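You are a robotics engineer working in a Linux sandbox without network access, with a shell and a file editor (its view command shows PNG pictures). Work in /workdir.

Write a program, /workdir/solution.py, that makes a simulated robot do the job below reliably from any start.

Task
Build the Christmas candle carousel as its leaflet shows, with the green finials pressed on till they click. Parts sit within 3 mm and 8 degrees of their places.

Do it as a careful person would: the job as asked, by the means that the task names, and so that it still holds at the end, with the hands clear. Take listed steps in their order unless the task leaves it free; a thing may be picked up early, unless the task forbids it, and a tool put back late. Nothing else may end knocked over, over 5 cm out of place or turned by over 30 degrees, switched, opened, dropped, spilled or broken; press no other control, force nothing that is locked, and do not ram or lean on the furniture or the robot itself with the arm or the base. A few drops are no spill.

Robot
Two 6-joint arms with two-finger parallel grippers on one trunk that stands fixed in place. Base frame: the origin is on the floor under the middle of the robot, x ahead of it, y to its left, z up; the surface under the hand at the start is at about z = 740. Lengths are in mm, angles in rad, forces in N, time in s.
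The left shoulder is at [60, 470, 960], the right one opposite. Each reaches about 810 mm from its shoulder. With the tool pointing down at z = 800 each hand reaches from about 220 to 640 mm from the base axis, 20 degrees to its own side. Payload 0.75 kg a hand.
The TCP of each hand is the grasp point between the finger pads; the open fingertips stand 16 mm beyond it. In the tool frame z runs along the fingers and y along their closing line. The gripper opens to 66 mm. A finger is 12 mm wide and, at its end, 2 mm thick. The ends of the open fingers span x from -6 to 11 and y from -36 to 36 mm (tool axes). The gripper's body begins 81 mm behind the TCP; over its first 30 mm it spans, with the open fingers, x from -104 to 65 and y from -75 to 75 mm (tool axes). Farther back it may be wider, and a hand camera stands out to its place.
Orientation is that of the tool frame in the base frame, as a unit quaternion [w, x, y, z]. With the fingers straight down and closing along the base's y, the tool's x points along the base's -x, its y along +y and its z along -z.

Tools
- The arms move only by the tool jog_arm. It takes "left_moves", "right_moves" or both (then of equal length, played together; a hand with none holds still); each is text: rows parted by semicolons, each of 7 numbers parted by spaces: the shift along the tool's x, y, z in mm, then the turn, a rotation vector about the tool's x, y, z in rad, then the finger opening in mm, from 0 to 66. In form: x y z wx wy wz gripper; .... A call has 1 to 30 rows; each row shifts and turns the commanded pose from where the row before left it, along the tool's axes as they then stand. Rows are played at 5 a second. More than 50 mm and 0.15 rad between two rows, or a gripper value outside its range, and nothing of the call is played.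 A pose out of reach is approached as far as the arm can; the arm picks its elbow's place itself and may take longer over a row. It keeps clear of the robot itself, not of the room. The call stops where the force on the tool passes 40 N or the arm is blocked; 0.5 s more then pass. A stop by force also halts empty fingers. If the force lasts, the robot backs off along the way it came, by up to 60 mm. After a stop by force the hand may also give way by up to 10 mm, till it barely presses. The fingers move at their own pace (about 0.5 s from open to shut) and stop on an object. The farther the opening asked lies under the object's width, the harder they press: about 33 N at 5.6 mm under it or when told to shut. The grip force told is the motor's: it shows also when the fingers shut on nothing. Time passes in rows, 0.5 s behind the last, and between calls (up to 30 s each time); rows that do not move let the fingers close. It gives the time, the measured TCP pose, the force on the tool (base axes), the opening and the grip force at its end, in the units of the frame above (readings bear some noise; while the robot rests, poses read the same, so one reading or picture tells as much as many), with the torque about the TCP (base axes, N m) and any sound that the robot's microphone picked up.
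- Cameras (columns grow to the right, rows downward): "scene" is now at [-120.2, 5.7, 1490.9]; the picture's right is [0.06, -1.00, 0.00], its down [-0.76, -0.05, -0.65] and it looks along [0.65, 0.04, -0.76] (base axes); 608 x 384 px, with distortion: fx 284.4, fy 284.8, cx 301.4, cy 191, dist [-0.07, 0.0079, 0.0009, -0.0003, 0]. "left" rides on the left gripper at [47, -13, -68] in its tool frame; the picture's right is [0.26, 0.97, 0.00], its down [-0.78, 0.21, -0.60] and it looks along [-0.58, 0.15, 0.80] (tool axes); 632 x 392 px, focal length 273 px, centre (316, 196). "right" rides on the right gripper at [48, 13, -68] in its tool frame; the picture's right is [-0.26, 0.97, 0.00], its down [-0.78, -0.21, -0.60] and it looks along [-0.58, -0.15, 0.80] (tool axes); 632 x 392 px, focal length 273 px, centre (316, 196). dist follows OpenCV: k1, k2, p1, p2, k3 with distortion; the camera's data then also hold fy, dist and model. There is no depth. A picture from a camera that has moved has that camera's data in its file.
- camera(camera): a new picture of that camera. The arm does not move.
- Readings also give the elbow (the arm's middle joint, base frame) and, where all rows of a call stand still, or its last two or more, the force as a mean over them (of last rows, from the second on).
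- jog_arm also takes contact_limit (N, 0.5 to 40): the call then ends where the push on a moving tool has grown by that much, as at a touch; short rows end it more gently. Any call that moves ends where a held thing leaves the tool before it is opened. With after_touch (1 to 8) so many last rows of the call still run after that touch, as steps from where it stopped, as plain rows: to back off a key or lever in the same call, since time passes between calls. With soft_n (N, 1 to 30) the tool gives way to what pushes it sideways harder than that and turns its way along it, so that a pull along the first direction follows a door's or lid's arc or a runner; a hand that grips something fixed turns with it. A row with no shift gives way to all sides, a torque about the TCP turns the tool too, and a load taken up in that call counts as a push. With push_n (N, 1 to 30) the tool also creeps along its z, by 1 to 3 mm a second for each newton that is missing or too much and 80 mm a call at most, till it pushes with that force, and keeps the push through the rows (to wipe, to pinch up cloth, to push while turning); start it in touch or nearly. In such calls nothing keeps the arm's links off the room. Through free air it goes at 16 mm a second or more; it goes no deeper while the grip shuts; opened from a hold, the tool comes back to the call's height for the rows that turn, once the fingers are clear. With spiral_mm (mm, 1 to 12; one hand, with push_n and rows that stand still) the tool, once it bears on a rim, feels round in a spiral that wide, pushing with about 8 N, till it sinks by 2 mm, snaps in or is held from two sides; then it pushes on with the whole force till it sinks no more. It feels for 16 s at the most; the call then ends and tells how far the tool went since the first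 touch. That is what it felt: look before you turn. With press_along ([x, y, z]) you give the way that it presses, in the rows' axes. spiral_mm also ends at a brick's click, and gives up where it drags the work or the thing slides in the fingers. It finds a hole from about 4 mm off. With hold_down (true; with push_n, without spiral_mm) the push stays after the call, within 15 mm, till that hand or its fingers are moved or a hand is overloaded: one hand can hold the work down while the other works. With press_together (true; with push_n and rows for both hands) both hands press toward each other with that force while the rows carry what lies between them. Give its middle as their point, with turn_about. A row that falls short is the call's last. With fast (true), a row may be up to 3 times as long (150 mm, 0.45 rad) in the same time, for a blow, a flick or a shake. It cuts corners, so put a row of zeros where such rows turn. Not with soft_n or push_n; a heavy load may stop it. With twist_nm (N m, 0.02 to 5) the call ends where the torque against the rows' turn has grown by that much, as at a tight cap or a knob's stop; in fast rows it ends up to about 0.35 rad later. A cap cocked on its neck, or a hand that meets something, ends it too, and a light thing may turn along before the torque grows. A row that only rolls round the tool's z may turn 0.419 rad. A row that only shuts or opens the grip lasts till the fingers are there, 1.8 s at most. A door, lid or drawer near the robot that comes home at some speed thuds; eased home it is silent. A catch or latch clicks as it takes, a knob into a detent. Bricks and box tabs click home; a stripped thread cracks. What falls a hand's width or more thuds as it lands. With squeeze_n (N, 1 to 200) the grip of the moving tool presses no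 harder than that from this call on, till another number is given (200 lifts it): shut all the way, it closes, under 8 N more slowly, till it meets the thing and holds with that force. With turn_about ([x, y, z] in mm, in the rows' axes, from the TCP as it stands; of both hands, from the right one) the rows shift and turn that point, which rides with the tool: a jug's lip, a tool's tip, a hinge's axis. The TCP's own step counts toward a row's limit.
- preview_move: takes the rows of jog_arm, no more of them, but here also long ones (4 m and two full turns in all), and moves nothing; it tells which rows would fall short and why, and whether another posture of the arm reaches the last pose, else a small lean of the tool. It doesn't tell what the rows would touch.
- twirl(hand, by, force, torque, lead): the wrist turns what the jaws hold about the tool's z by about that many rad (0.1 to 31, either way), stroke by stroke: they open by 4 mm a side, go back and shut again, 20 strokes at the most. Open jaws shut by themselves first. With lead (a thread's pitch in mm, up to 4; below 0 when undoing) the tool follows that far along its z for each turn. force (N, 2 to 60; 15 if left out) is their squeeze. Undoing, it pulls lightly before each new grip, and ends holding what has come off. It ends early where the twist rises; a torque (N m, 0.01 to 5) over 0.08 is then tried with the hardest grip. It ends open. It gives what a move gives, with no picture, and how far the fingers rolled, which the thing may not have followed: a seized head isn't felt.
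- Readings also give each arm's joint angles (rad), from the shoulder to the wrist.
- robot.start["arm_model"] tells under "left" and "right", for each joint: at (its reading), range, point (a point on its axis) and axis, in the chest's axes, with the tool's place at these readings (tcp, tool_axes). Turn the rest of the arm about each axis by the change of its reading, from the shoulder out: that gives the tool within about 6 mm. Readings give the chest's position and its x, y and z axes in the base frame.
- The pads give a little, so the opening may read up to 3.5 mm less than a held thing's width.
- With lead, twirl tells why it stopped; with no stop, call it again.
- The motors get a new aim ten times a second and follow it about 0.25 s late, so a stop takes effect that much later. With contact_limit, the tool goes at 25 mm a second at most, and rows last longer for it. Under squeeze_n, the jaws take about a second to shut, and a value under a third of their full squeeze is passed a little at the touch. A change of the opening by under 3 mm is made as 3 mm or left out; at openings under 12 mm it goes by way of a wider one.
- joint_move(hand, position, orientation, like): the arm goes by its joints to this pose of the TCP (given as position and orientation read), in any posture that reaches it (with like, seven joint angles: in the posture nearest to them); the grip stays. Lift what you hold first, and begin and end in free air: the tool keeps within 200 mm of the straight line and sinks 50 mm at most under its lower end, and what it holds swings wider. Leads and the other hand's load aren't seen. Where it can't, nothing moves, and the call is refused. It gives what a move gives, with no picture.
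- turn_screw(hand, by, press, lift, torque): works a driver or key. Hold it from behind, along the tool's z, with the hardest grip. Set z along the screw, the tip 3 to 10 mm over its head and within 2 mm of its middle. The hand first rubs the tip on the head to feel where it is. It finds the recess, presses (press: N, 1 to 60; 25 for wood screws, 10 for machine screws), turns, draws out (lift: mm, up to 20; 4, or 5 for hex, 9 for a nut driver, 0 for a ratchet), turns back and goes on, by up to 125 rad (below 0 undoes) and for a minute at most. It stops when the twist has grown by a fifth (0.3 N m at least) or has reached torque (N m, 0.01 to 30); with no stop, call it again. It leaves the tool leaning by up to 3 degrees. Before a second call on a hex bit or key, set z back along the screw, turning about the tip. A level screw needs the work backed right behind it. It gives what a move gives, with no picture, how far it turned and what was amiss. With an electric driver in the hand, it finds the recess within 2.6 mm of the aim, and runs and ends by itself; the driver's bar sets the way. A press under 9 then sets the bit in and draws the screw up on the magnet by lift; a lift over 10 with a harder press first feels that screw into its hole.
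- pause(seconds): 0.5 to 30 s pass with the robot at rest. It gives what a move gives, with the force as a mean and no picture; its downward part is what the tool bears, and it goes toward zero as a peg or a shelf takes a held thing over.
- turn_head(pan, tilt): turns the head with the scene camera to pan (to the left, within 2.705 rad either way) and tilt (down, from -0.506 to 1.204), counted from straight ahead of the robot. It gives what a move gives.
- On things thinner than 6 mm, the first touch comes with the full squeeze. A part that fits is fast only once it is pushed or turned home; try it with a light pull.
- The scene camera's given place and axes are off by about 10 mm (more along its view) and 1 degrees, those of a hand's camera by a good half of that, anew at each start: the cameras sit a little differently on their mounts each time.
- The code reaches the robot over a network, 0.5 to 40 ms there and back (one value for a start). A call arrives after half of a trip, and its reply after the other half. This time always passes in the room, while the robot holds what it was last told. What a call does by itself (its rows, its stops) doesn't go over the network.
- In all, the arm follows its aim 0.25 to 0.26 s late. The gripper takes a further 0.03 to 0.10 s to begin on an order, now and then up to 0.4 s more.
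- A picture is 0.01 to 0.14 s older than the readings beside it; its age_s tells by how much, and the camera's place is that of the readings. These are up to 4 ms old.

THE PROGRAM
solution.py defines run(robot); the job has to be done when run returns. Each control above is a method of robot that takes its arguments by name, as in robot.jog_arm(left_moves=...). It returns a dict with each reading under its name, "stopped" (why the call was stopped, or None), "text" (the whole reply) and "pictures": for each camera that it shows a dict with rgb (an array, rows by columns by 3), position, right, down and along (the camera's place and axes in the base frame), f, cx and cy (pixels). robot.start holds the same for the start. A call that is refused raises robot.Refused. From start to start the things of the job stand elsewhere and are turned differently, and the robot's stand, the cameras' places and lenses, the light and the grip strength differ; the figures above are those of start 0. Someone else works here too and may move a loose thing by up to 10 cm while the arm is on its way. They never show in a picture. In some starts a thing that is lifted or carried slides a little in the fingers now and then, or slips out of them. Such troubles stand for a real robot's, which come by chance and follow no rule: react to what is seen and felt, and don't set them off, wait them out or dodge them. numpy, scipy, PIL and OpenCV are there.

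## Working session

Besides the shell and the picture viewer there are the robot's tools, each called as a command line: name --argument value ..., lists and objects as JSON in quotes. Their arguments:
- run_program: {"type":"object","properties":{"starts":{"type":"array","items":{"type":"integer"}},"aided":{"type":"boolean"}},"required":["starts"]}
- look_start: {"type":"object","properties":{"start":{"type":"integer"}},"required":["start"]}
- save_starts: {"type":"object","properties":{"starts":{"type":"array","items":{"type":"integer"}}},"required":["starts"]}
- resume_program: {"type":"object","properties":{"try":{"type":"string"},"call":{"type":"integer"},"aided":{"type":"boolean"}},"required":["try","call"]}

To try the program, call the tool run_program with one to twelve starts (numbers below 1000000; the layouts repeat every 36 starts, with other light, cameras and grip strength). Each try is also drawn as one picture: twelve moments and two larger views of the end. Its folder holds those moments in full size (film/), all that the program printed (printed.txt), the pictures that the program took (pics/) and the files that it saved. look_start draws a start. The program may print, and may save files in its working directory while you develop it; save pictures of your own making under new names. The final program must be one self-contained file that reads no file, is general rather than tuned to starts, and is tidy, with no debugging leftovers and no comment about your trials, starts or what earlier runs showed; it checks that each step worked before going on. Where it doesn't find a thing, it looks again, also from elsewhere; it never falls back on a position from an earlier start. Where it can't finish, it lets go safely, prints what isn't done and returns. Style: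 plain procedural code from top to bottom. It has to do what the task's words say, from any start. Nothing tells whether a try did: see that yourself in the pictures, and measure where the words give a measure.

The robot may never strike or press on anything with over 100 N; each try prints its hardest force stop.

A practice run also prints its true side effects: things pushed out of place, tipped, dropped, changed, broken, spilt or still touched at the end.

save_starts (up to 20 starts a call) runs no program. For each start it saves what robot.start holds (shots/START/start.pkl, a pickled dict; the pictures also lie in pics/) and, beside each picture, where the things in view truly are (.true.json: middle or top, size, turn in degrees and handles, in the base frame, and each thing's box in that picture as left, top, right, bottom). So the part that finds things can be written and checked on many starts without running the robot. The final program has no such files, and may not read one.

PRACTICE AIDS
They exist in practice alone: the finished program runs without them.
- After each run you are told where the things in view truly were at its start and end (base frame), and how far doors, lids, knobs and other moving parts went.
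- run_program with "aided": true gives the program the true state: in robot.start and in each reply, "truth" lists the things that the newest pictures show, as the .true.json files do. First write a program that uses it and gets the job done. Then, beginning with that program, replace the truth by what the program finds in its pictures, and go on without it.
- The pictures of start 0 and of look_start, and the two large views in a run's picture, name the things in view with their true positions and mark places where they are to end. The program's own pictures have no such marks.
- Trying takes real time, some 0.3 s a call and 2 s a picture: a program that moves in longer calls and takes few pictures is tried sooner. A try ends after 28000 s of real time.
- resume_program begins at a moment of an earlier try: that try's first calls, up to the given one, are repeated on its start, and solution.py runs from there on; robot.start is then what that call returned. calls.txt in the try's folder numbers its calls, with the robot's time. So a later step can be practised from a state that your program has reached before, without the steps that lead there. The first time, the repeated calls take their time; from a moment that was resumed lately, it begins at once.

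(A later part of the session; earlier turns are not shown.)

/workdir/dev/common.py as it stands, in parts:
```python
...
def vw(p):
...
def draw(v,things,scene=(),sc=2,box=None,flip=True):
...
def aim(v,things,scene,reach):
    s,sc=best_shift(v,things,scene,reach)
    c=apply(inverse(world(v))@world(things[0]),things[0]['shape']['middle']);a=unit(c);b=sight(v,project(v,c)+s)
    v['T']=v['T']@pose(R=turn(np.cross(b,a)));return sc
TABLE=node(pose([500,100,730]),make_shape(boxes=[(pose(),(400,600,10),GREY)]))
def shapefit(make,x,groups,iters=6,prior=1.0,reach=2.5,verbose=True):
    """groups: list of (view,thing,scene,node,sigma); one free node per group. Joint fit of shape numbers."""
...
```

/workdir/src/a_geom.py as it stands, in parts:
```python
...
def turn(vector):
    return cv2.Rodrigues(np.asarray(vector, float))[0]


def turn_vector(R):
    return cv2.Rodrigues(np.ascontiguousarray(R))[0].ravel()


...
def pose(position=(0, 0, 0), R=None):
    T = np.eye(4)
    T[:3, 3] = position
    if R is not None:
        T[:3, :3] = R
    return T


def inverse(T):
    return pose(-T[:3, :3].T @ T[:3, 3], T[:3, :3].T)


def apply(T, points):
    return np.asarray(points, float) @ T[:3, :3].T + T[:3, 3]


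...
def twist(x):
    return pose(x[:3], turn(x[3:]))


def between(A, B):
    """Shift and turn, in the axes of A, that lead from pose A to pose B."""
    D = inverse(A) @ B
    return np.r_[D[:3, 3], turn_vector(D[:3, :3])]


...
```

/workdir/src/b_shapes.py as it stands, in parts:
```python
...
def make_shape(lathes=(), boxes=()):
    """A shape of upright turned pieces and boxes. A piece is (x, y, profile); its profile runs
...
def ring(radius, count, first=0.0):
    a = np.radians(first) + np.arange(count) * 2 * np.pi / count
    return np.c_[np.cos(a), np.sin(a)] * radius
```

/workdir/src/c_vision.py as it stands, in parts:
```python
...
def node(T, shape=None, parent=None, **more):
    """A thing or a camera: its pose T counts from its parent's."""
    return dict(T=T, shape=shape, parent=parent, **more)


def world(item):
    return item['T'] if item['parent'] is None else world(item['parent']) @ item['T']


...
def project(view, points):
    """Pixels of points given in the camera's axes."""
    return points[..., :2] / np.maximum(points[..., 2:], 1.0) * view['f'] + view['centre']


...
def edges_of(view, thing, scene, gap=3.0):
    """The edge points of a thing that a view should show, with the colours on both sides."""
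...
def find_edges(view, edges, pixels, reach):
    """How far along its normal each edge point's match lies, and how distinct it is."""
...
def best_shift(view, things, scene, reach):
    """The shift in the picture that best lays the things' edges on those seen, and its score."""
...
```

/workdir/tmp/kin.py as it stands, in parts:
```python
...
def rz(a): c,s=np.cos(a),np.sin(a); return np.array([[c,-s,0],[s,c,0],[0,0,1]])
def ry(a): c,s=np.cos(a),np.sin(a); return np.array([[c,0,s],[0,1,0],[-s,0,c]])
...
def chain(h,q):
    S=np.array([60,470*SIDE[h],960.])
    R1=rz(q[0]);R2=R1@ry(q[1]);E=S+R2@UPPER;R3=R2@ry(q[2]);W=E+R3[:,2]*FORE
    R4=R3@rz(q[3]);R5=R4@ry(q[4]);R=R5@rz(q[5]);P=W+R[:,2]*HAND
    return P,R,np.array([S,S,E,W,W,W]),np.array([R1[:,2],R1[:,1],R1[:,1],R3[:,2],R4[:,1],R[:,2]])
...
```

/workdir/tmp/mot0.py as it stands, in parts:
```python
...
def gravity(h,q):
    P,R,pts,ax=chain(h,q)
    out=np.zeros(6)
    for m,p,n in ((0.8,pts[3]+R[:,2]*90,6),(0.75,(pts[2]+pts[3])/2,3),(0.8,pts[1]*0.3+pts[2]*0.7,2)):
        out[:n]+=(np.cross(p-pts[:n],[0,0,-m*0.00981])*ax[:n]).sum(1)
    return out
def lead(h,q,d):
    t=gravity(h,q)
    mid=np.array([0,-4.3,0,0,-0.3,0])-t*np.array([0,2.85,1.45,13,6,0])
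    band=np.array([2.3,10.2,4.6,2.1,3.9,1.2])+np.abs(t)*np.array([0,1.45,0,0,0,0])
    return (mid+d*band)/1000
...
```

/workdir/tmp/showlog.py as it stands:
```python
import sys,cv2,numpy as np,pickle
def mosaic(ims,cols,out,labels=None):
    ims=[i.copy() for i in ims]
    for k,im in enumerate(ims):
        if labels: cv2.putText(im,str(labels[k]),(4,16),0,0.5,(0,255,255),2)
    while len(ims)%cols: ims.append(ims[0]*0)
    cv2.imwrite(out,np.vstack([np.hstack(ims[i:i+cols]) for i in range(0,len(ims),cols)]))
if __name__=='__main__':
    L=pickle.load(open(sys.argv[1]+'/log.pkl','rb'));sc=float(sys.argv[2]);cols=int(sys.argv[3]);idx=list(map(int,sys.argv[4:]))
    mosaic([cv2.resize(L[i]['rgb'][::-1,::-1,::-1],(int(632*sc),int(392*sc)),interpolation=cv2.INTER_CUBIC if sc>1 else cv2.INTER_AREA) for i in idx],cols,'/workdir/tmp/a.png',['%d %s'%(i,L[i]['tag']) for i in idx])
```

View /workdir/tmp/a.png

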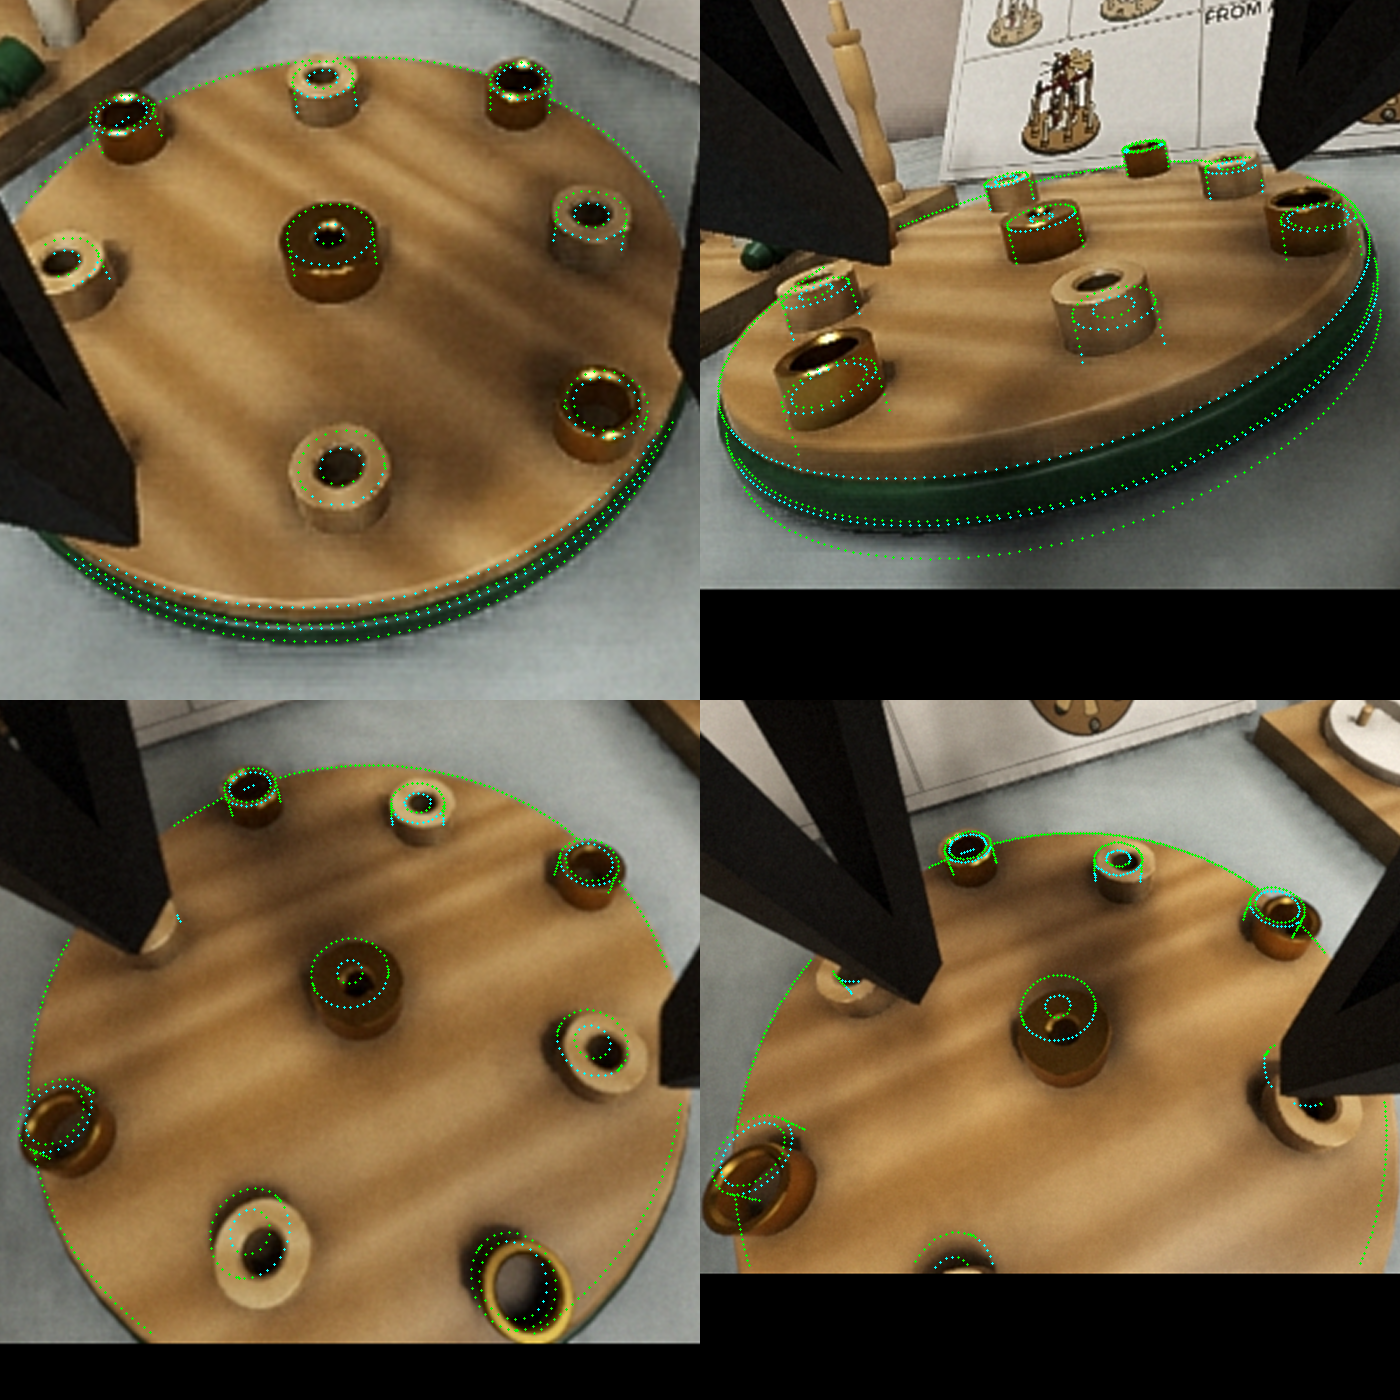

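```bash
cd /workdir/dev; cat > g_base.py <<'E'
from common import *
def mk(x):
    L=[(0,0,[(0,0,GREEN),(x['Rg']-1,0),(x['Rg'],1),(x['Rg'],x['hg']-1),(x['R'],x['hg'],WOOD),(x['R'],x['h']-1),(x['R']-1,x['h']),(0,x['h'])])]
    def cup(r,ri,h,c): return [(0,x['h'],c),(r,x['h']),(r,h),(ri,h),(ri,x['h'])]
    L+=[(0,0,cup(x['rb'],x['rbi'],x['hb'],BRASS))]
    L+=[(a,b,cup(x['rs'],x['rsi'],x['hs'],WOOD)) for a,b in ring(75,4,45)]
    L+=[(a,b,cup(x['rc'],x['rci'],x['hc'],BRASS)) for a,b in ring(x['Rc'],4)]
    return make_shape(L)
x=dict(Rg=108,hg=10,R=105,h=18,rb=14,hb=32,rbi=4,rs=11,hs=32,rsi=5,rc=11,hc=31,rci=8,Rc=94)
if __name__=='__main__':
    L=[p for p in pickle.load(open('/workdir/runs/008_start0/log.pkl','rb')) if p['tag']=='base']
    base=node(pose([492,110,740],rz(np.radians(3))),mk(x))
    V=[vw(p) for p in L]
    for rnd in range(3):
        for v in V:
            if v.get('sh',0)<0.7:
                best=(0,None)
                for k in range(6):
                    v['T']=vw(v['p'])['T'];B=base['T']
                    v['T']=B@pose(R=rz(np.radians([0,-3,3][k%3])))@inverse(B)@v['T']@pose([0,0,[0,10][k//3]])
                    aim(v,[base],[TABLE],45)
                    fit([v],[base],[(v,[15,15,15,.1,.1,.1])],[TABLE],reaches=(10,8,6,6,4,4,3,2))
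                    if base['share']>=best[0]: best=(base['share'],v['T'])
                v['sh'],v['T']=best
        x=shapefit(mk,x,[(v,base,[TABLE],v,[15,15,15,.1,.1,.1]) for v in V if v['sh']>0.5],iters=4)
    for v in V: fit([v],[base],[(v,[15,15,15,.1,.1,.1])],[TABLE],reaches=(3,2,2));v['sh']=base['share']
    pickle.dump([(v['p']['hand'],v['p']['q'],v['T'],v['sh']) for v in V],open('basecams.pkl','wb'))
    mosaic([draw(V[i],[base],[TABLE],700,'auto')[:560] for i in (2,8)],2,'/workdir/tmp/a.png')
E
python3 g_base.py
```

```text
{'Rg': 106.75, 'hg': 9.83, 'R': 103.91, 'h': 17.53, 'rb': 14.0, 'hb': 30.76, 'rbi': 4.22, 'rs': 11.58, 'hs': 30.75, 'rsi': 5.33, 'rc': 10.59, 'hc': 30.23, 'rci': 8.46, 'Rc': 92.43} share [0.82 0.84 0.76 0.76 0.57 0.78 0.71 0.74 0.83 0.78 0.88 0.78 0.77 0.82 0.81 0.74 0.8  0.75 0.82 0.81 0.83 0.83 0.79]
{'Rg': 106.66, 'hg': 9.84, 'R': 103.82, 'h': 17.4, 'rb': 14.01, 'hb': 30.51, 'rbi': 4.24, 'rs': 11.61, 'hs': 30.54, 'rsi': 5.36, 'rc': 10.35, 'hc': 30.48, 'rci': 8.39, 'Rc': 91.39} share [0.92 0.86 0.84 0.89 0.8  0.8  0.73 0.82 0.82 0.83 0.86 0.84 0.9  0.81 0.82 0.86 0.86 0.81 0.86 0.82 0.86 0.84 0.87 0.86 0.93 0.85]
{'Rg': 106.65, 'hg': 9.69, 'R': 103.74, 'h': 17.68, 'rb': 14.02, 'hb': 30.7, 'rbi': 4.26, 'rs': 11.62, 'hs': 30.67, 'rsi': 5.36, 'rc': 10.4, 'hc': 30.97, 'rci': 8.33, 'Rc': 90.82} share [0.91 0.9  0.91 0.92 0.86 0.88 0.83 0.85 0.87 0.89 0.87 0.85 0.9  0.87 0.84 0.87 0.91 0.86 0.88 0.86 0.88 0.87 0.92 0.92 0.96 0.89]
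```

View /workdir/tmp/a.png

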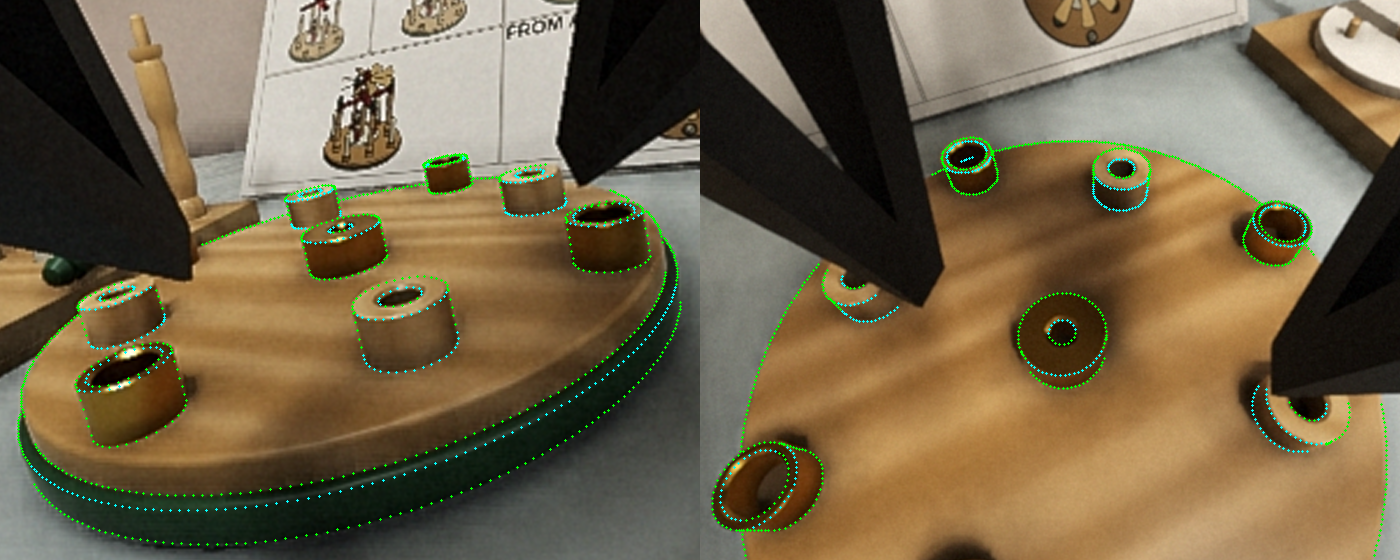

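```bash
cd /workdir/dev; sed -i 's/^x=dict.*/x=dict(Rg=106.6,hg=9.7,R=103.7,h=17.7,rb=14,hb=30.7,rbi=4.2,rs=11.6,hs=30.7,rsi=5.3,rc=10.4,hc=31,rci=8.3,Rc=90.3)/' g_base.py; python3 g_base.py | tail -1; cat > g_arm.py <<'E'
from common import *
import kin
exec(open('/workdir/tmp/mot0.py').read().split('def lead')[0].replace('chain(','kin.chain('))
D=[d for d in pickle.load(open('basecams.pkl','rb')) if d[0]=='left']
B0=pose([492,110,740],rz(np.radians(3)))
C0=pose([48.6,-12,-67.2],turn(turn_vector(np.array([[0.257,0.966,0],[-0.776,0.206,-0.596],[-0.576,0.153,0.803]]).T)))
def pred(x,q,dq):
    t=gravity('left',q)
    P,R=kin.chain('left',q+x[:6]+x[6:12]*t+x[25:31]*np.tanh(t/0.05)+x[31:37]*np.sign(dq))[:2]
    return pose(P,R)@C0@twist(x[12:18])
def errs(x):
    B=B0@twist(x[18:24]);out=[];ql=D[0][1]
    for h,q,T,sh in D:
        M=inverse(T)@B0;M[:3,3]*=1+x[24]
        out.append(between(B,pred(x,q,q-ql)@M));ql=q
    return np.array(out)
for name,use in (('none',[]),('off',range(6)),('off+comp',range(12)),('+gravback',list(range(12))+list(range(25,31))),('+dirback',list(range(12))+list(range(25,37)))):
    sig=np.r_[[.04]*6,.01,.005,.005,.05,.05,.05,[4]*3,[.01]*3,50,50,.01,1e-4,1e-4,.2,.05,[.02]*12]
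    for i in list(range(12))+list(range(25,37)):
        if i not in use: sig[i]=1e-7
    r=least_squares(lambda y:np.r_[(errs(y*sig)/[1,1,1,.005,.005,.005]).ravel(),y],np.zeros(37));x=r.x*sig;e=errs(x)
    print(name,e.std(0)*[1,1,1,1e3,1e3,1e3],'scale',round(x[24],4))
    print('   off',x[:6]*1e3,'comp',x[6:12]*1e3,'cam',x[12:15],x[15:18]*1e3,'base',x[18:20],'gb',x[25:31]*1e3,'db',x[31:]*1e3)
E
python3 g_arm.py
```

```text
{'Rg': 106.67, 'hg': 9.64, 'R': 103.72, 'h': 17.68, 'rb': 14.02, 'hb': 30.68, 'rbi': 4.26, 'rs': 11.62, 'hs': 30.66, 'rsi': 5.35, 'rc': 10.38, 'hc': 31.09, 'rci': 8.42, 'Rc': 90.72} share [0.91 0.89 0.92 0.92 0.86 0.88 0.7  0.85 0.87 0.88 0.87 0.85 0.91 0.86 0.85 0.89 0.91 0.86 0.87 0.87 0.88 0.88 0.92 0.92 0.95 0.88]
none [ 4.95  5.34  2.44 20.74 19.53  6.81] scale -0.0948
   off [-0.  0.  0. -0.  0. -0.] comp [-0.  0.  0.  0.  0.  0.] cam [ 3.63 -5.26 32.86] [ 41.45 -29.8   37.89] base [-7.86 -5.25] gb [-0.  0.  0. -0.  0. -0.] db [-0. -0. -0.  0. -0.  0.]
off [2.27 0.9  0.78 2.14 1.94 1.95] scale -0.0325
   off [ 4.84  8.79 -5.5  -2.85 44.36 56.17] comp [-0.  0.  0. -0. -0. -0.] cam [ 1.9   1.15 18.14] [10.97 -3.88  0.7 ] base [-11.02   0.01] gb [-0. -0.  0.  0.  0. -0.] db [0. 0. 0. 0. 0. 0.]
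off+comp [2.13 1.01 0.71 2.62 1.83 2.12] scale -0.0272
   off [ 4.73 17.76 -2.96 -2.45 44.72 55.83] comp [ -0.    -0.48  -2.5  -10.94 -11.11   0.  ] cam [ 1.86  2.01 16.11] [11.46 -3.78  0.76] base [-10.33  -0.54] gb [-0. -0. -0. -0. -0. -0.] db [-0.  0.  0. -0.  0.  0.]
+gravback [2.13 0.99 0.72 2.63 1.83 2.1 ] scale -0.0265
   off [ 4.74 14.07 -2.35 -2.43 44.67 55.57] comp [  0.    -0.47  -2.45 -13.11 -16.15   0.  ] cam [ 1.84  2.07 15.98] [11.51 -3.75  0.74] base [-10.27  -0.54] gb [-0.    3.55 -0.62  0.52  1.1  -0.  ] db [-0. -0. -0. -0.  0.  0.]
+dirback [1.98 1.13 0.67 2.6  1.81 2.2 ] scale -0.0277
   off [ 4.76 18.73 -9.83 -2.42 45.38 55.79] comp [  0.    -0.71  -1.01 -18.49 -16.54   0.  ] cam [ 1.79  2.2  15.51] [11.32 -3.92  0.67] base [-9.99 -0.9 ] gb [ 0.    4.7  -2.43  1.98  1.97  0.  ] db [-0.99  0.29  1.27  0.6   2.13 -0.81]
```

```bash
cd /workdir/dev; sed -i 's/50,50,.01,1e-4,1e-4,.2,.05/50,50,20,.03,.03,.2,.05/; s/(.none.,\[\]),//' g_arm.py; echo "print((e*[1,1,1,1e3,1e3,1e3]).T.round(1))" >> g_arm.py; python3 g_arm.py
```

```text
off [2.12 0.93 0.9  2.43 1.49 1.85] scale -0.0275
   off [  4.84  22.57 -11.41  -3.64  43.76  55.58] comp [-0. -0.  0. -0. -0. -0.] cam [ 1.99  0.69 17.23] [10.77 -4.18  0.37] base [-11.67   0.41] gb [ 0. -0.  0.  0. -0. -0.] db [ 0. -0. -0. -0.  0.  0.]
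off+comp [1.95 1.11 0.61 3.34 1.28 1.99] scale -0.0191
   off [ 4.73 38.89 -8.75 -3.11 44.33 55.68] comp [-0.   -1.13 -3.58 -1.87 -1.83 -0.  ] cam [ 1.97  0.52 15.99] [ 9.96 -4.13  0.43] base [-10.29  -0.74] gb [ 0.  0.  0. -0. -0.  0.] db [-0. -0.  0.  0.  0. -0.]
+gravback [1.89 1.09 0.64 3.53 1.44 2.07] scale -0.016
   off [ 4.7  34.51 -7.77 -2.79 43.89 54.98] comp [  0.    -1.22  -3.7   -3.67 -16.28   0.  ] cam [ 1.93  0.4  15.62] [10.03 -3.97  0.51] base [-10.15  -0.64] gb [ 0.    8.63 -1.94  0.8   3.46 -0.  ] db [ 0.  0.  0. -0. -0. -0.]
+dirback [1.8  1.17 0.59 3.39 1.26 2.15] scale -0.0179
   off [  4.73  34.36 -13.9   -3.02  44.51  55.23] comp [  0.    -1.34  -2.14 -10.59 -17.09  -0.  ] cam [ 1.91  0.65 15.3 ] [ 9.99 -4.12  0.43] base [-9.58 -1.35] gb [ 0.    8.6  -3.48  1.97  3.97 -0.  ] db [-0.8   0.23  1.13  0.64  1.63 -0.54]
[[-1.2  0.4 -1.1  0.1 -0.7  4.9 -0.1  0.  -2.6  0.1 -0.9 -1.   3.5 -1.1 -0.2 -1.  -0.9  0.2  3.6 -1.3  1.3 -1.9]
 [-0.2 -1.3  0.9 -1.   1.1  1.9 -1.9 -1.1  0.1 -0.8 -1.2  0.3  0.8 -1.1 -0.8  0.1  0.9  0.7  0.8  0.9  2.6 -1.6]
 [-0.6  1.  -0.3  0.6 -0.6  0.4  1.2  0.2 -0.  -0.1 -0.3 -0.3  0.1 -0.5  0.3 -0.7 -0.1  0.4  1.1 -0.7 -0.1 -1. ]
 [-1.3  4.   8.4  4.9 -3.4 -4.2  4.6  3.3 -1.7  4.1 -2.  -4.6 -2.8 -3.9  0.1 -2.7  0.6 -1.7 -0.7 -0.3  0.3 -1. ]
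 [ 0.4 -0.8  0.4  2.  -1.8 -2.   1.2  0.8  0.5  0.6 -1.7 -1.3 -0.3 -0.7 -1.2 -0.5  0.7  2.5 -1.2  0.9 -0.5  2. ]
 [-1.1 -2.   3.7 -1.6 -1.2  1.6 -2.1 -2.4 -1.3  0.1 -2.3 -1.8  3.7  0.  -3.2  0.6  3.   0.3  1.7  2.   3.6 -1.4]]
```

```bash
cd /workdir/dev; cat > g_intr.py <<'E'
from common import *
from g_base import mk,x
L=[p for p in pickle.load(open('/workdir/runs/008_start0/log.pkl','rb')) if p['tag']=='base']
D=pickle.load(open('basecams.pkl','rb'))
x['Rc']=90.72
base=node(pose([492,110,740],rz(np.radians(3))),mk(x))
for hand in('left','right'):
  H=np.zeros((4,4));g=np.zeros(4)
  for p,d in zip(L,D):
    if p['hand']!=hand: continue
    v=vw(p);v['T']=d[2];t=base
    fit([v],[t],[(v,[15,15,15,.1,.1,.1])],[TABLE],reaches=(2,2))
    e=edges_of(v,t,[t,TABLE],2.0);T=inverse(world(v))@world(t);P=apply(T,e['local']);px=project(v,P)
    off,w=find_edges(v,e,px,2);w=w/(1+(off/0.6)**2);n=e['normals']
    slope=np.c_[n,-(n*P[:,:2]).sum(1)/P[:,2]]*v['f']/P[:,2:]
    Jp=np.c_[slope,np.cross(P,slope)];u=P[:,:2]/P[:,2:]
    J=np.c_[(n*u).sum(1),n,(n*u).sum(1)*(u**2).sum(1)*v['f']]
    A=Jp.T@(Jp*w[:,None]);B=Jp.T@(J*w[:,None])
    H+=J.T@(J*w[:,None])-B.T@np.linalg.solve(A,B);g+=J.T@(w*off)-B.T@np.linalg.solve(A,Jp.T@(w*off))
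  print(hand,np.linalg.solve(H,g)*[1,1,1,100],np.sqrt(np.diag(np.linalg.inv(H)))*[1,1,1,100],np.median(np.abs(off)))
print(np.array([d[1] for d in D if d[0]=='left']).T)
E
python3 g_intr.py
```

```text
left [-0.7   0.09  0.11 -0.01] [0.27 0.12 0.24 0.08] 0.2940173000097275
right [-1.    0.66 -1.31  0.67] [0.85 0.41 1.2  0.39] 0.21771782636642456
[[-0.76 -0.78 -1.01 -0.63 -0.74 -0.74 -0.95 -0.67 -0.85 -0.62 -0.55 -0.86 -0.55 -0.4  -1.04 -0.56 -1.01 -0.84 -0.4  -0.51 -0.75 -0.62]
 [ 0.66  0.3   0.46  0.28  0.82  1.18  0.41  0.32  0.73  0.3   0.7   0.85  1.17  0.65  0.68  0.98  1.18  1.18  1.18  0.58  1.18  0.81]
 [ 1.15  2.02  2.07  1.84  1.03  0.27  1.77  1.69  0.91  1.96  1.12  0.75  0.28  1.26  1.18  0.52  0.28  0.25  0.26  1.38  0.28  0.78]
 [-0.    0.15 -1.46 -0.22 -0.   -0.01  0.73 -0.15  0.01 -0.44 -0.25  0.11 -0.15 -0.59  0.46 -0.24 -2.63  0.05  2.64 -0.54  0.09 -0.  ]
 [ 1.34  0.3  -0.45  0.71  1.29  1.95  0.77  0.93  1.49  0.49  1.38  1.68  2.1   1.38  1.44  1.87 -1.83  2.02 -1.79  1.17  2.12  1.55]
 [-0.06 -0.22  0.94  0.57 -0.04 -0.04  0.37  0.22 -1.    0.61  0.81 -0.41  1.86  0.29 -0.16  0.45  0.33 -1.91 -0.21 -0.1  -3.06  1.72]]
```

```bash
cd /workdir/dev; sed -i 's/\[4\]\*3,\[.01\]\*3,50,50,20,.03,.03/[8,8,40],[.02]*3,50,50,.1,1e-4,1e-4/' g_arm.py; python3 g_arm.py | head -8; cd ..; python3 - <<'E'
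import sys;sys.path.insert(0,'tmp')
from showlog import *
ims=[]
for s in range(8):
    d=pickle.load(open(f'shots/{s}/start.pkl','rb'))
    for h in('left','right'): ims.append(cv2.resize((255*(d['pictures'][h]['rgb'][:,:,::-1]/255)**0.7).astype(np.uint8),None,fx=.6,fy=.6,interpolation=cv2.INTER_AREA))
mosaic(ims,4,'tmp/a.png')
E
```

```text
off [2.22 0.93 0.81 2.29 1.95 1.96] scale -0.038
   off [ 4.78  8.14 -4.48 -2.75 43.72 47.68] comp [ 0.  0.  0. -0. -0.  0.] cam [ 2.28  0.8  19.41] [11.39 -8.96  7.48] base [-11.23   0.15] gb [-0. -0. -0. -0.  0.  0.] db [-0.  0. -0.  0. -0. -0.]
off+comp [2.1  1.03 0.75 2.56 1.71 2.09] scale -0.0329
   off [ 4.74 14.73 -0.86 -2.4  44.12 47.44] comp [-0.   -0.32 -2.5  -8.83 -8.94 -0.  ] cam [ 2.24  1.53 17.64] [11.8  -8.87  7.5 ] base [-10.63  -0.27] gb [-0. -0.  0. -0. -0.  0.] db [ 0.  0.  0.  0. -0.  0.]
+gravback [2.1  1.02 0.76 2.57 1.7  2.08] scale -0.0324
   off [ 4.69 11.77 -0.72 -2.38 44.08 47.28] comp [  0.    -0.31  -2.47 -10.36 -12.91  -0.  ] cam [ 2.23  1.59 17.53] [11.85 -8.82  7.46] base [-10.6  -0.3] gb [-0.    2.89 -0.17  0.36  0.86 -0.  ] db [-0. -0. -0.  0.  0. -0.]
+dirback [1.97 1.12 0.71 2.56 1.64 2.16] scale -0.0333
   off [ 4.79 16.03 -8.01 -2.39 44.79 47.51] comp [  0.    -0.54  -0.99 -15.67 -13.43  -0.  ] cam [ 2.19  1.7  17.09] [11.67 -8.99  7.43] base [-10.31  -0.6 ] gb [ 0.    3.99 -1.96  1.79  1.74 -0.  ] db [-0.88  0.31  1.31  0.63  2.08 -0.7 ]
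```

View /workdir/tmp/a.png

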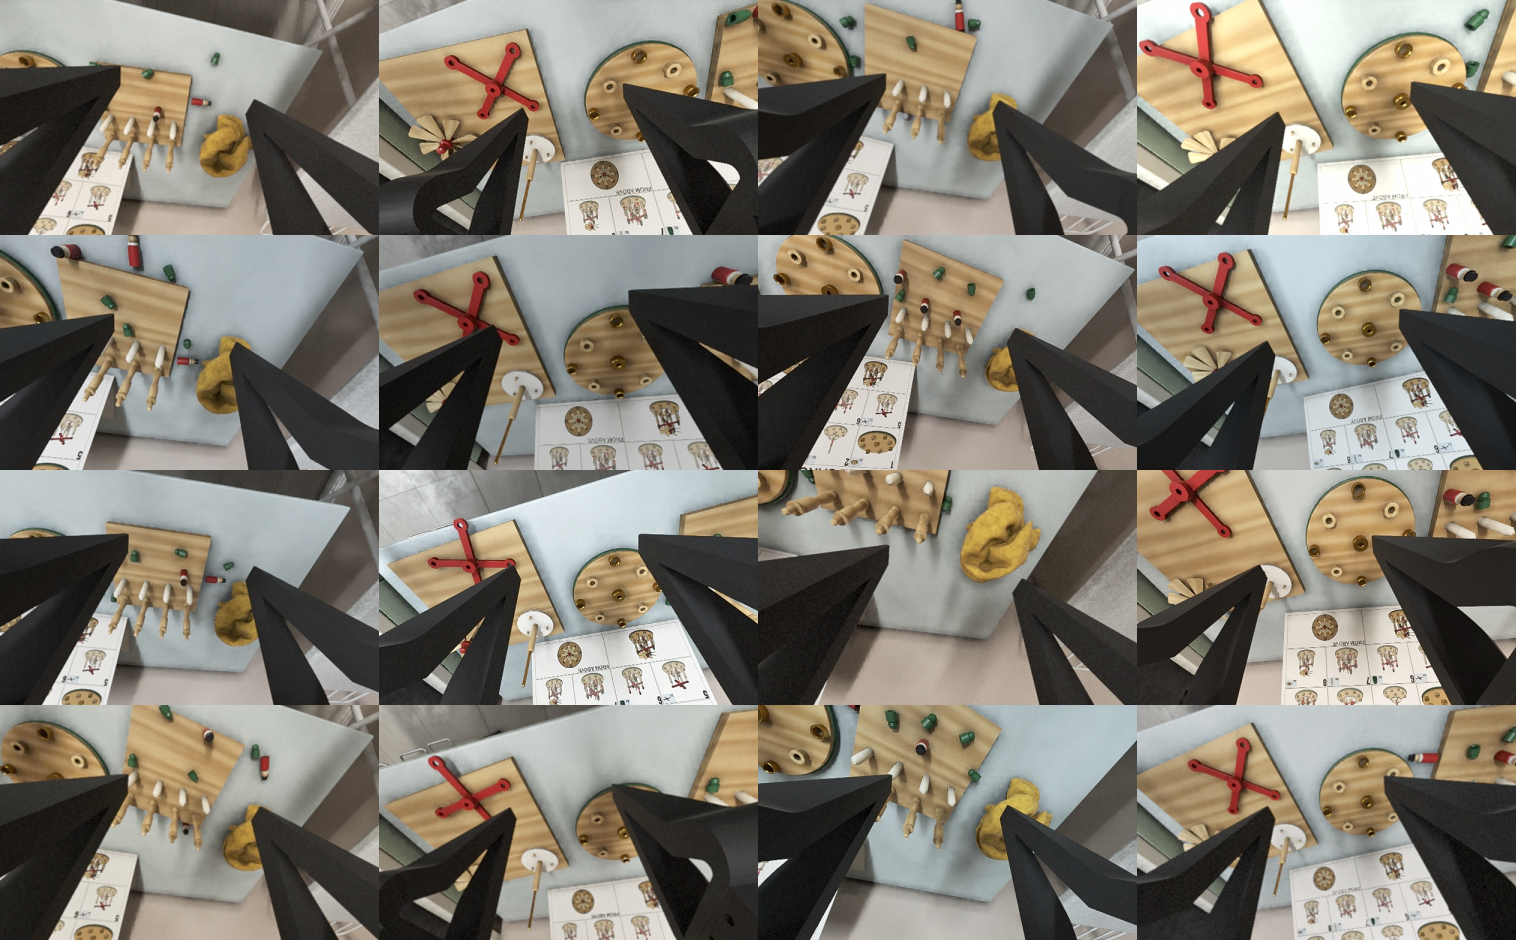

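```bash
cd /workdir/dev; cat > g_arm2.py <<'E'
from common import *
import kin
exec(open('/workdir/tmp/mot0.py').read().split('def lead')[0].replace('chain(','kin.chain('))
D=[d for d in pickle.load(open('basecams.pkl','rb')) if d[0]=='left']
B0=pose([492,110,740],rz(np.radians(3)))
C0=pose([48.6,-12,-67.2],turn(turn_vector(np.array([[0.257,0.966,0],[-0.776,0.206,-0.596],[-0.576,0.153,0.803]]).T)))
names=['off%d'%i for i in range(6)]+['comp%d'%i for i in range(6)]+['cam%d'%i for i in range(6)]+['base%d'%i for i in range(6)]+['scale']+['gb%d'%i for i in range(6)]+['db%d'%i for i in range(6)]+['gain%d'%i for i in range(6)]+['L%d_%d'%(j,i) for j in range(5) for i in range(6)]+['sin%d'%i for i in range(6)]+['cos%d'%i for i in range(6)]
sig=np.r_[[.04]*6,.01,.005,.005,.05,.05,.05,[10]*3,[.02]*3,50,50,20,.03,.03,.2,.05,[.02]*12,[.03]*6,([10]*3+[.03]*3)*5,[.03]*12]
G=[gravity('left',d[1]) for d in D]
def pred(x,q,dq,t):
    q=q+x[:6]+x[6:12]*t+x[25:31]*np.tanh(t/0.05)+x[31:37]*np.sign(dq)+x[37:43]*q+x[73:79]*np.sin(q)+x[79:85]*np.cos(q)
    E=[twist(x[43+6*j:49+6*j]) for j in range(5)]
    return pose([60,470,960],rz(q[0]))@E[0]@pose(R=ry(q[1]))@pose([59.55,0,300])@E[1]@pose(R=ry(q[2]))@pose([0,0,300])@E[2]@pose(R=rz(q[3]))@E[3]@pose(R=ry(q[4]))@pose([0,0,199.75])@E[4]@pose(R=rz(q[5]))@C0@twist(x[12:18])
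def errs(x):
    B=B0@twist(x[18:24]);out=[];ql=D[0][1]
    for (h,q,T,sh),t in zip(D,G):
        M=inverse(T)@B0;M[:3,3]*=1+x[24]
        out.append(between(B,pred(x,q,q-ql,t)@M));ql=q
    return np.array(out)
def solve(use):
    def full(y): x=np.zeros(len(sig));x[use]=y*sig[use];return x
    r=least_squares(lambda y:np.r_[(errs(full(y))/[.7,.7,.7,.002,.002,.002]).ravel(),y],np.zeros(len(use)),max_nfev=5);return r.cost,full(r.x)
use=[names.index(n) for n in 'off0 off1 off2 off3 off4 off5 cam0 cam1 cam2 cam3 cam4 cam5 base0 base1 base5 scale'.split()]
for k in range(6):
    c,x=solve(use);print(round(c),errs(x).std(0)*[1,1,1,1e3,1e3,1e3],{names[i]:round(float(x[i]),4) for i in use} if k in(2,5) else '')
    R=sorted((solve(use+[i])[0],names[i]) for i in range(len(sig)) if i not in use);print('  ',[(round(a),b) for a,b in R[:4]]);use.append(names.index(R[0][1]))
E
python3 g_arm2.py
```

```text
183 [2.28 1.01 0.8  1.63 1.48 1.95] 
   [(148, 'L1_5'), (156, 'L1_3'), (170, 'sin2'), (170, 'L2_0')]
148 [2.07 0.79 0.74 1.38 1.48 1.72] 
   [(128, 'L0_3'), (134, 'L2_0'), (134, 'L2_4'), (136, 'base4')]
128 [1.83 0.71 0.68 1.36 2.21 1.58] {'off0': 0.0028, 'off1': 0.0088, 'off2': -0.0048, 'off3': 0.0003, 'off4': 0.0448, 'off5': 0.0481, 'cam0': 1.5245, 'cam1': 0.9804, 'cam2': 19.0881, 'cam3': 0.0107, 'cam4': -0.0083, 'cam5': 0.0085, 'base0': -9.0144, 'base1': 2.805, 'base5': -0.0461, 'scale': -0.0376, 'L1_5': 0.0143, 'L0_3': -0.012}
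   [(114, 'sin2'), (115, 'L2_0'), (115, 'L2_4'), (116, 'base2')]
114 [1.66 0.64 0.6  2.05 2.1  1.51] 
   [(101, 'L1_3'), (106, 'L2_3'), (107, 'sin1'), (107, 'L1_0')]
101 [1.54 0.73 0.6  1.67 1.88 1.56] 
   [(95, 'comp1'), (95, 'sin1'), (96, 'cos2'), (96, 'L4_4')]
95 [1.47 0.71 0.35 1.82 2.08 1.56] {'off0': 0.0036, 'off1': 0.0142, 'off2': 0.0054, 'off3': 0.0028, 'off4': 0.0445, 'off5': 0.0471, 'cam0': 1.2972, 'cam1': 1.0446, 'cam2': 17.6837, 'cam3': 0.012, 'cam4': -0.0085, 'cam5': 0.0078, 'base0': -9.38, 'base1': 2.5897, 'base5': -0.0492, 'scale': -0.0292, 'L1_5': 0.0122, 'L0_3': -0.0162, 'sin2': -0.0105, 'L1_3': 0.005, 'comp1': -0.001}
   [(86, 'L0_0'), (88, 'L4_4'), (89, 'L4_0'), (90, 'cos0')]
```

```bash
cd /workdir/dev; cat > g_parts.py <<'E'
from common import *
A=pickle.load(open('/workdir/runs/007_start0/log.pkl','rb'));B=pickle.load(open('/workdir/runs/008_start0/log.pkl','rb'))
FLOOR=node(pose([500,0,748]),make_shape(boxes=[(pose(),(400,600,10),WOOD)]))
CS=[20,20,20,.08,.08,.08]
def V(p):
    v=vw(p);v['T']=v['T']@pose([0,0,17 if p['hand']=='left' else -8]);return v
def cross(x):
    L=[(0,0,[(0,0,RED),(x['rh'],0),(x['rh'],x['hh']),(x['ri'],x['hh']),(x['ri'],0)])]
    L+=[(a,b,[(0,0,RED),(x['re'],0),(x['re'],x['he']),(x['rei'],x['he']),(x['rei'],0)]) for a,b in ring(75,4,45)]
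    return make_shape(L,[(pose(R=rz(np.radians(45+90*k)))@pose([38,0,x['ha']/2]),(30,x['w'],x['ha']/2),RED) for k in range(4)])
ims=[]
x=dict(rh=11,hh=22,ri=3.7,re=10,he=8,rei=4.5,ha=8,w=6)
t=node(pose([380,-135,758],rz(np.radians(-95))),cross(x));G=[]
for p in A[:4]:
    v=V(p);aim(v,[t],[FLOOR],45);fit([v],[t],[(v,CS)],[FLOOR],reaches=(12,10,8,6,6,4,4,3,2));G.append((v,t,[FLOOR],v,CS))
x=shapefit(cross,x,G,12,3);print(2*(75/2**.5+x['re']));ims+=[draw(G[i][0],[t],[FLOOR],600,'auto') for i in(0,2)]
def plat(x):
    L=[(0,0,[(0,-x['t'],WHITE),(46,-x['t']),(46,0),(x['rs'],0,WOOD),(x['rs'],x['hs']-1),(x['rs']-1,x['hs']),(x['rr'],x['hs'],BRASS),(x['rr'],x['H']-1),(x['rr']-1,x['H']),(0,x['H'])])]
    L+=[(a,b,[(0,0,WOOD),(x['rp'],0),(x['rp'],x['hp']-1),(x['rp']-1,x['hp']),(0,x['hp'])]) for a,b in ring(x['Rp'],3)]
    return make_shape(L)
x=dict(t=6,rs=6,hs=75,rr=3,H=150,rp=3,hp=9,Rp=30)
t=node(pose([552,-131,766],rz(np.radians(-175))),plat(x));G=[]
for p in [A[0],A[3],A[2]]+A[4:7]:
    v=V(p);aim(v,[t],[FLOOR],45);fit([v],[t],[(v,[20,20,20,.03,.03,.03])],[FLOOR],reaches=(10,8,6,6,4,4,3,2));G.append((v,t,[FLOOR],v,CS))
S=[]
for a in range(-180,-60,3):
    t['T']=pose([552,-131,766],rz(np.radians(a)));S.append((sum(best_shift(g[0],[t],[FLOOR],.1)[1] for g in G[3:]),a))
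print(max(S));t['T']=pose([552,-131,766],rz(np.radians(max(S)[1])))
x=shapefit(plat,x,G,8,3,reach=5);x=shapefit(plat,x,G,8,3);ims+=[draw(G[i][0],[t],[FLOOR],600,'auto') for i in(3,)]
mosaic(ims,3,'/workdir/tmp/a.png')
E
python3 g_parts.py
```

```text
{'rh': 12.75, 'hh': 21.94, 'ri': 4.1, 're': 11.21, 'he': 7.65, 'rei': 4.62, 'ha': 7.12, 'w': 7.06} share [0.92 0.93 0.91 0.91]
128.4803443246303
(np.float64(2.058072002904715), -177)
{'t': 5.85, 'rs': 6.85, 'hs': 78.23, 'rr': 2.77, 'H': 151.25, 'rp': 2.74, 'hp': 9.31, 'Rp': 31.06} share [0.9  0.85 0.84 0.49 0.92 0.91]
{'t': 5.85, 'rs': 6.83, 'hs': 78.18, 'rr': 2.77, 'H': 151.24, 'rp': 2.73, 'hp': 9.37, 'Rp': 31.07} share [0.92 0.9  0.9  0.56 0.94 0.93]
```

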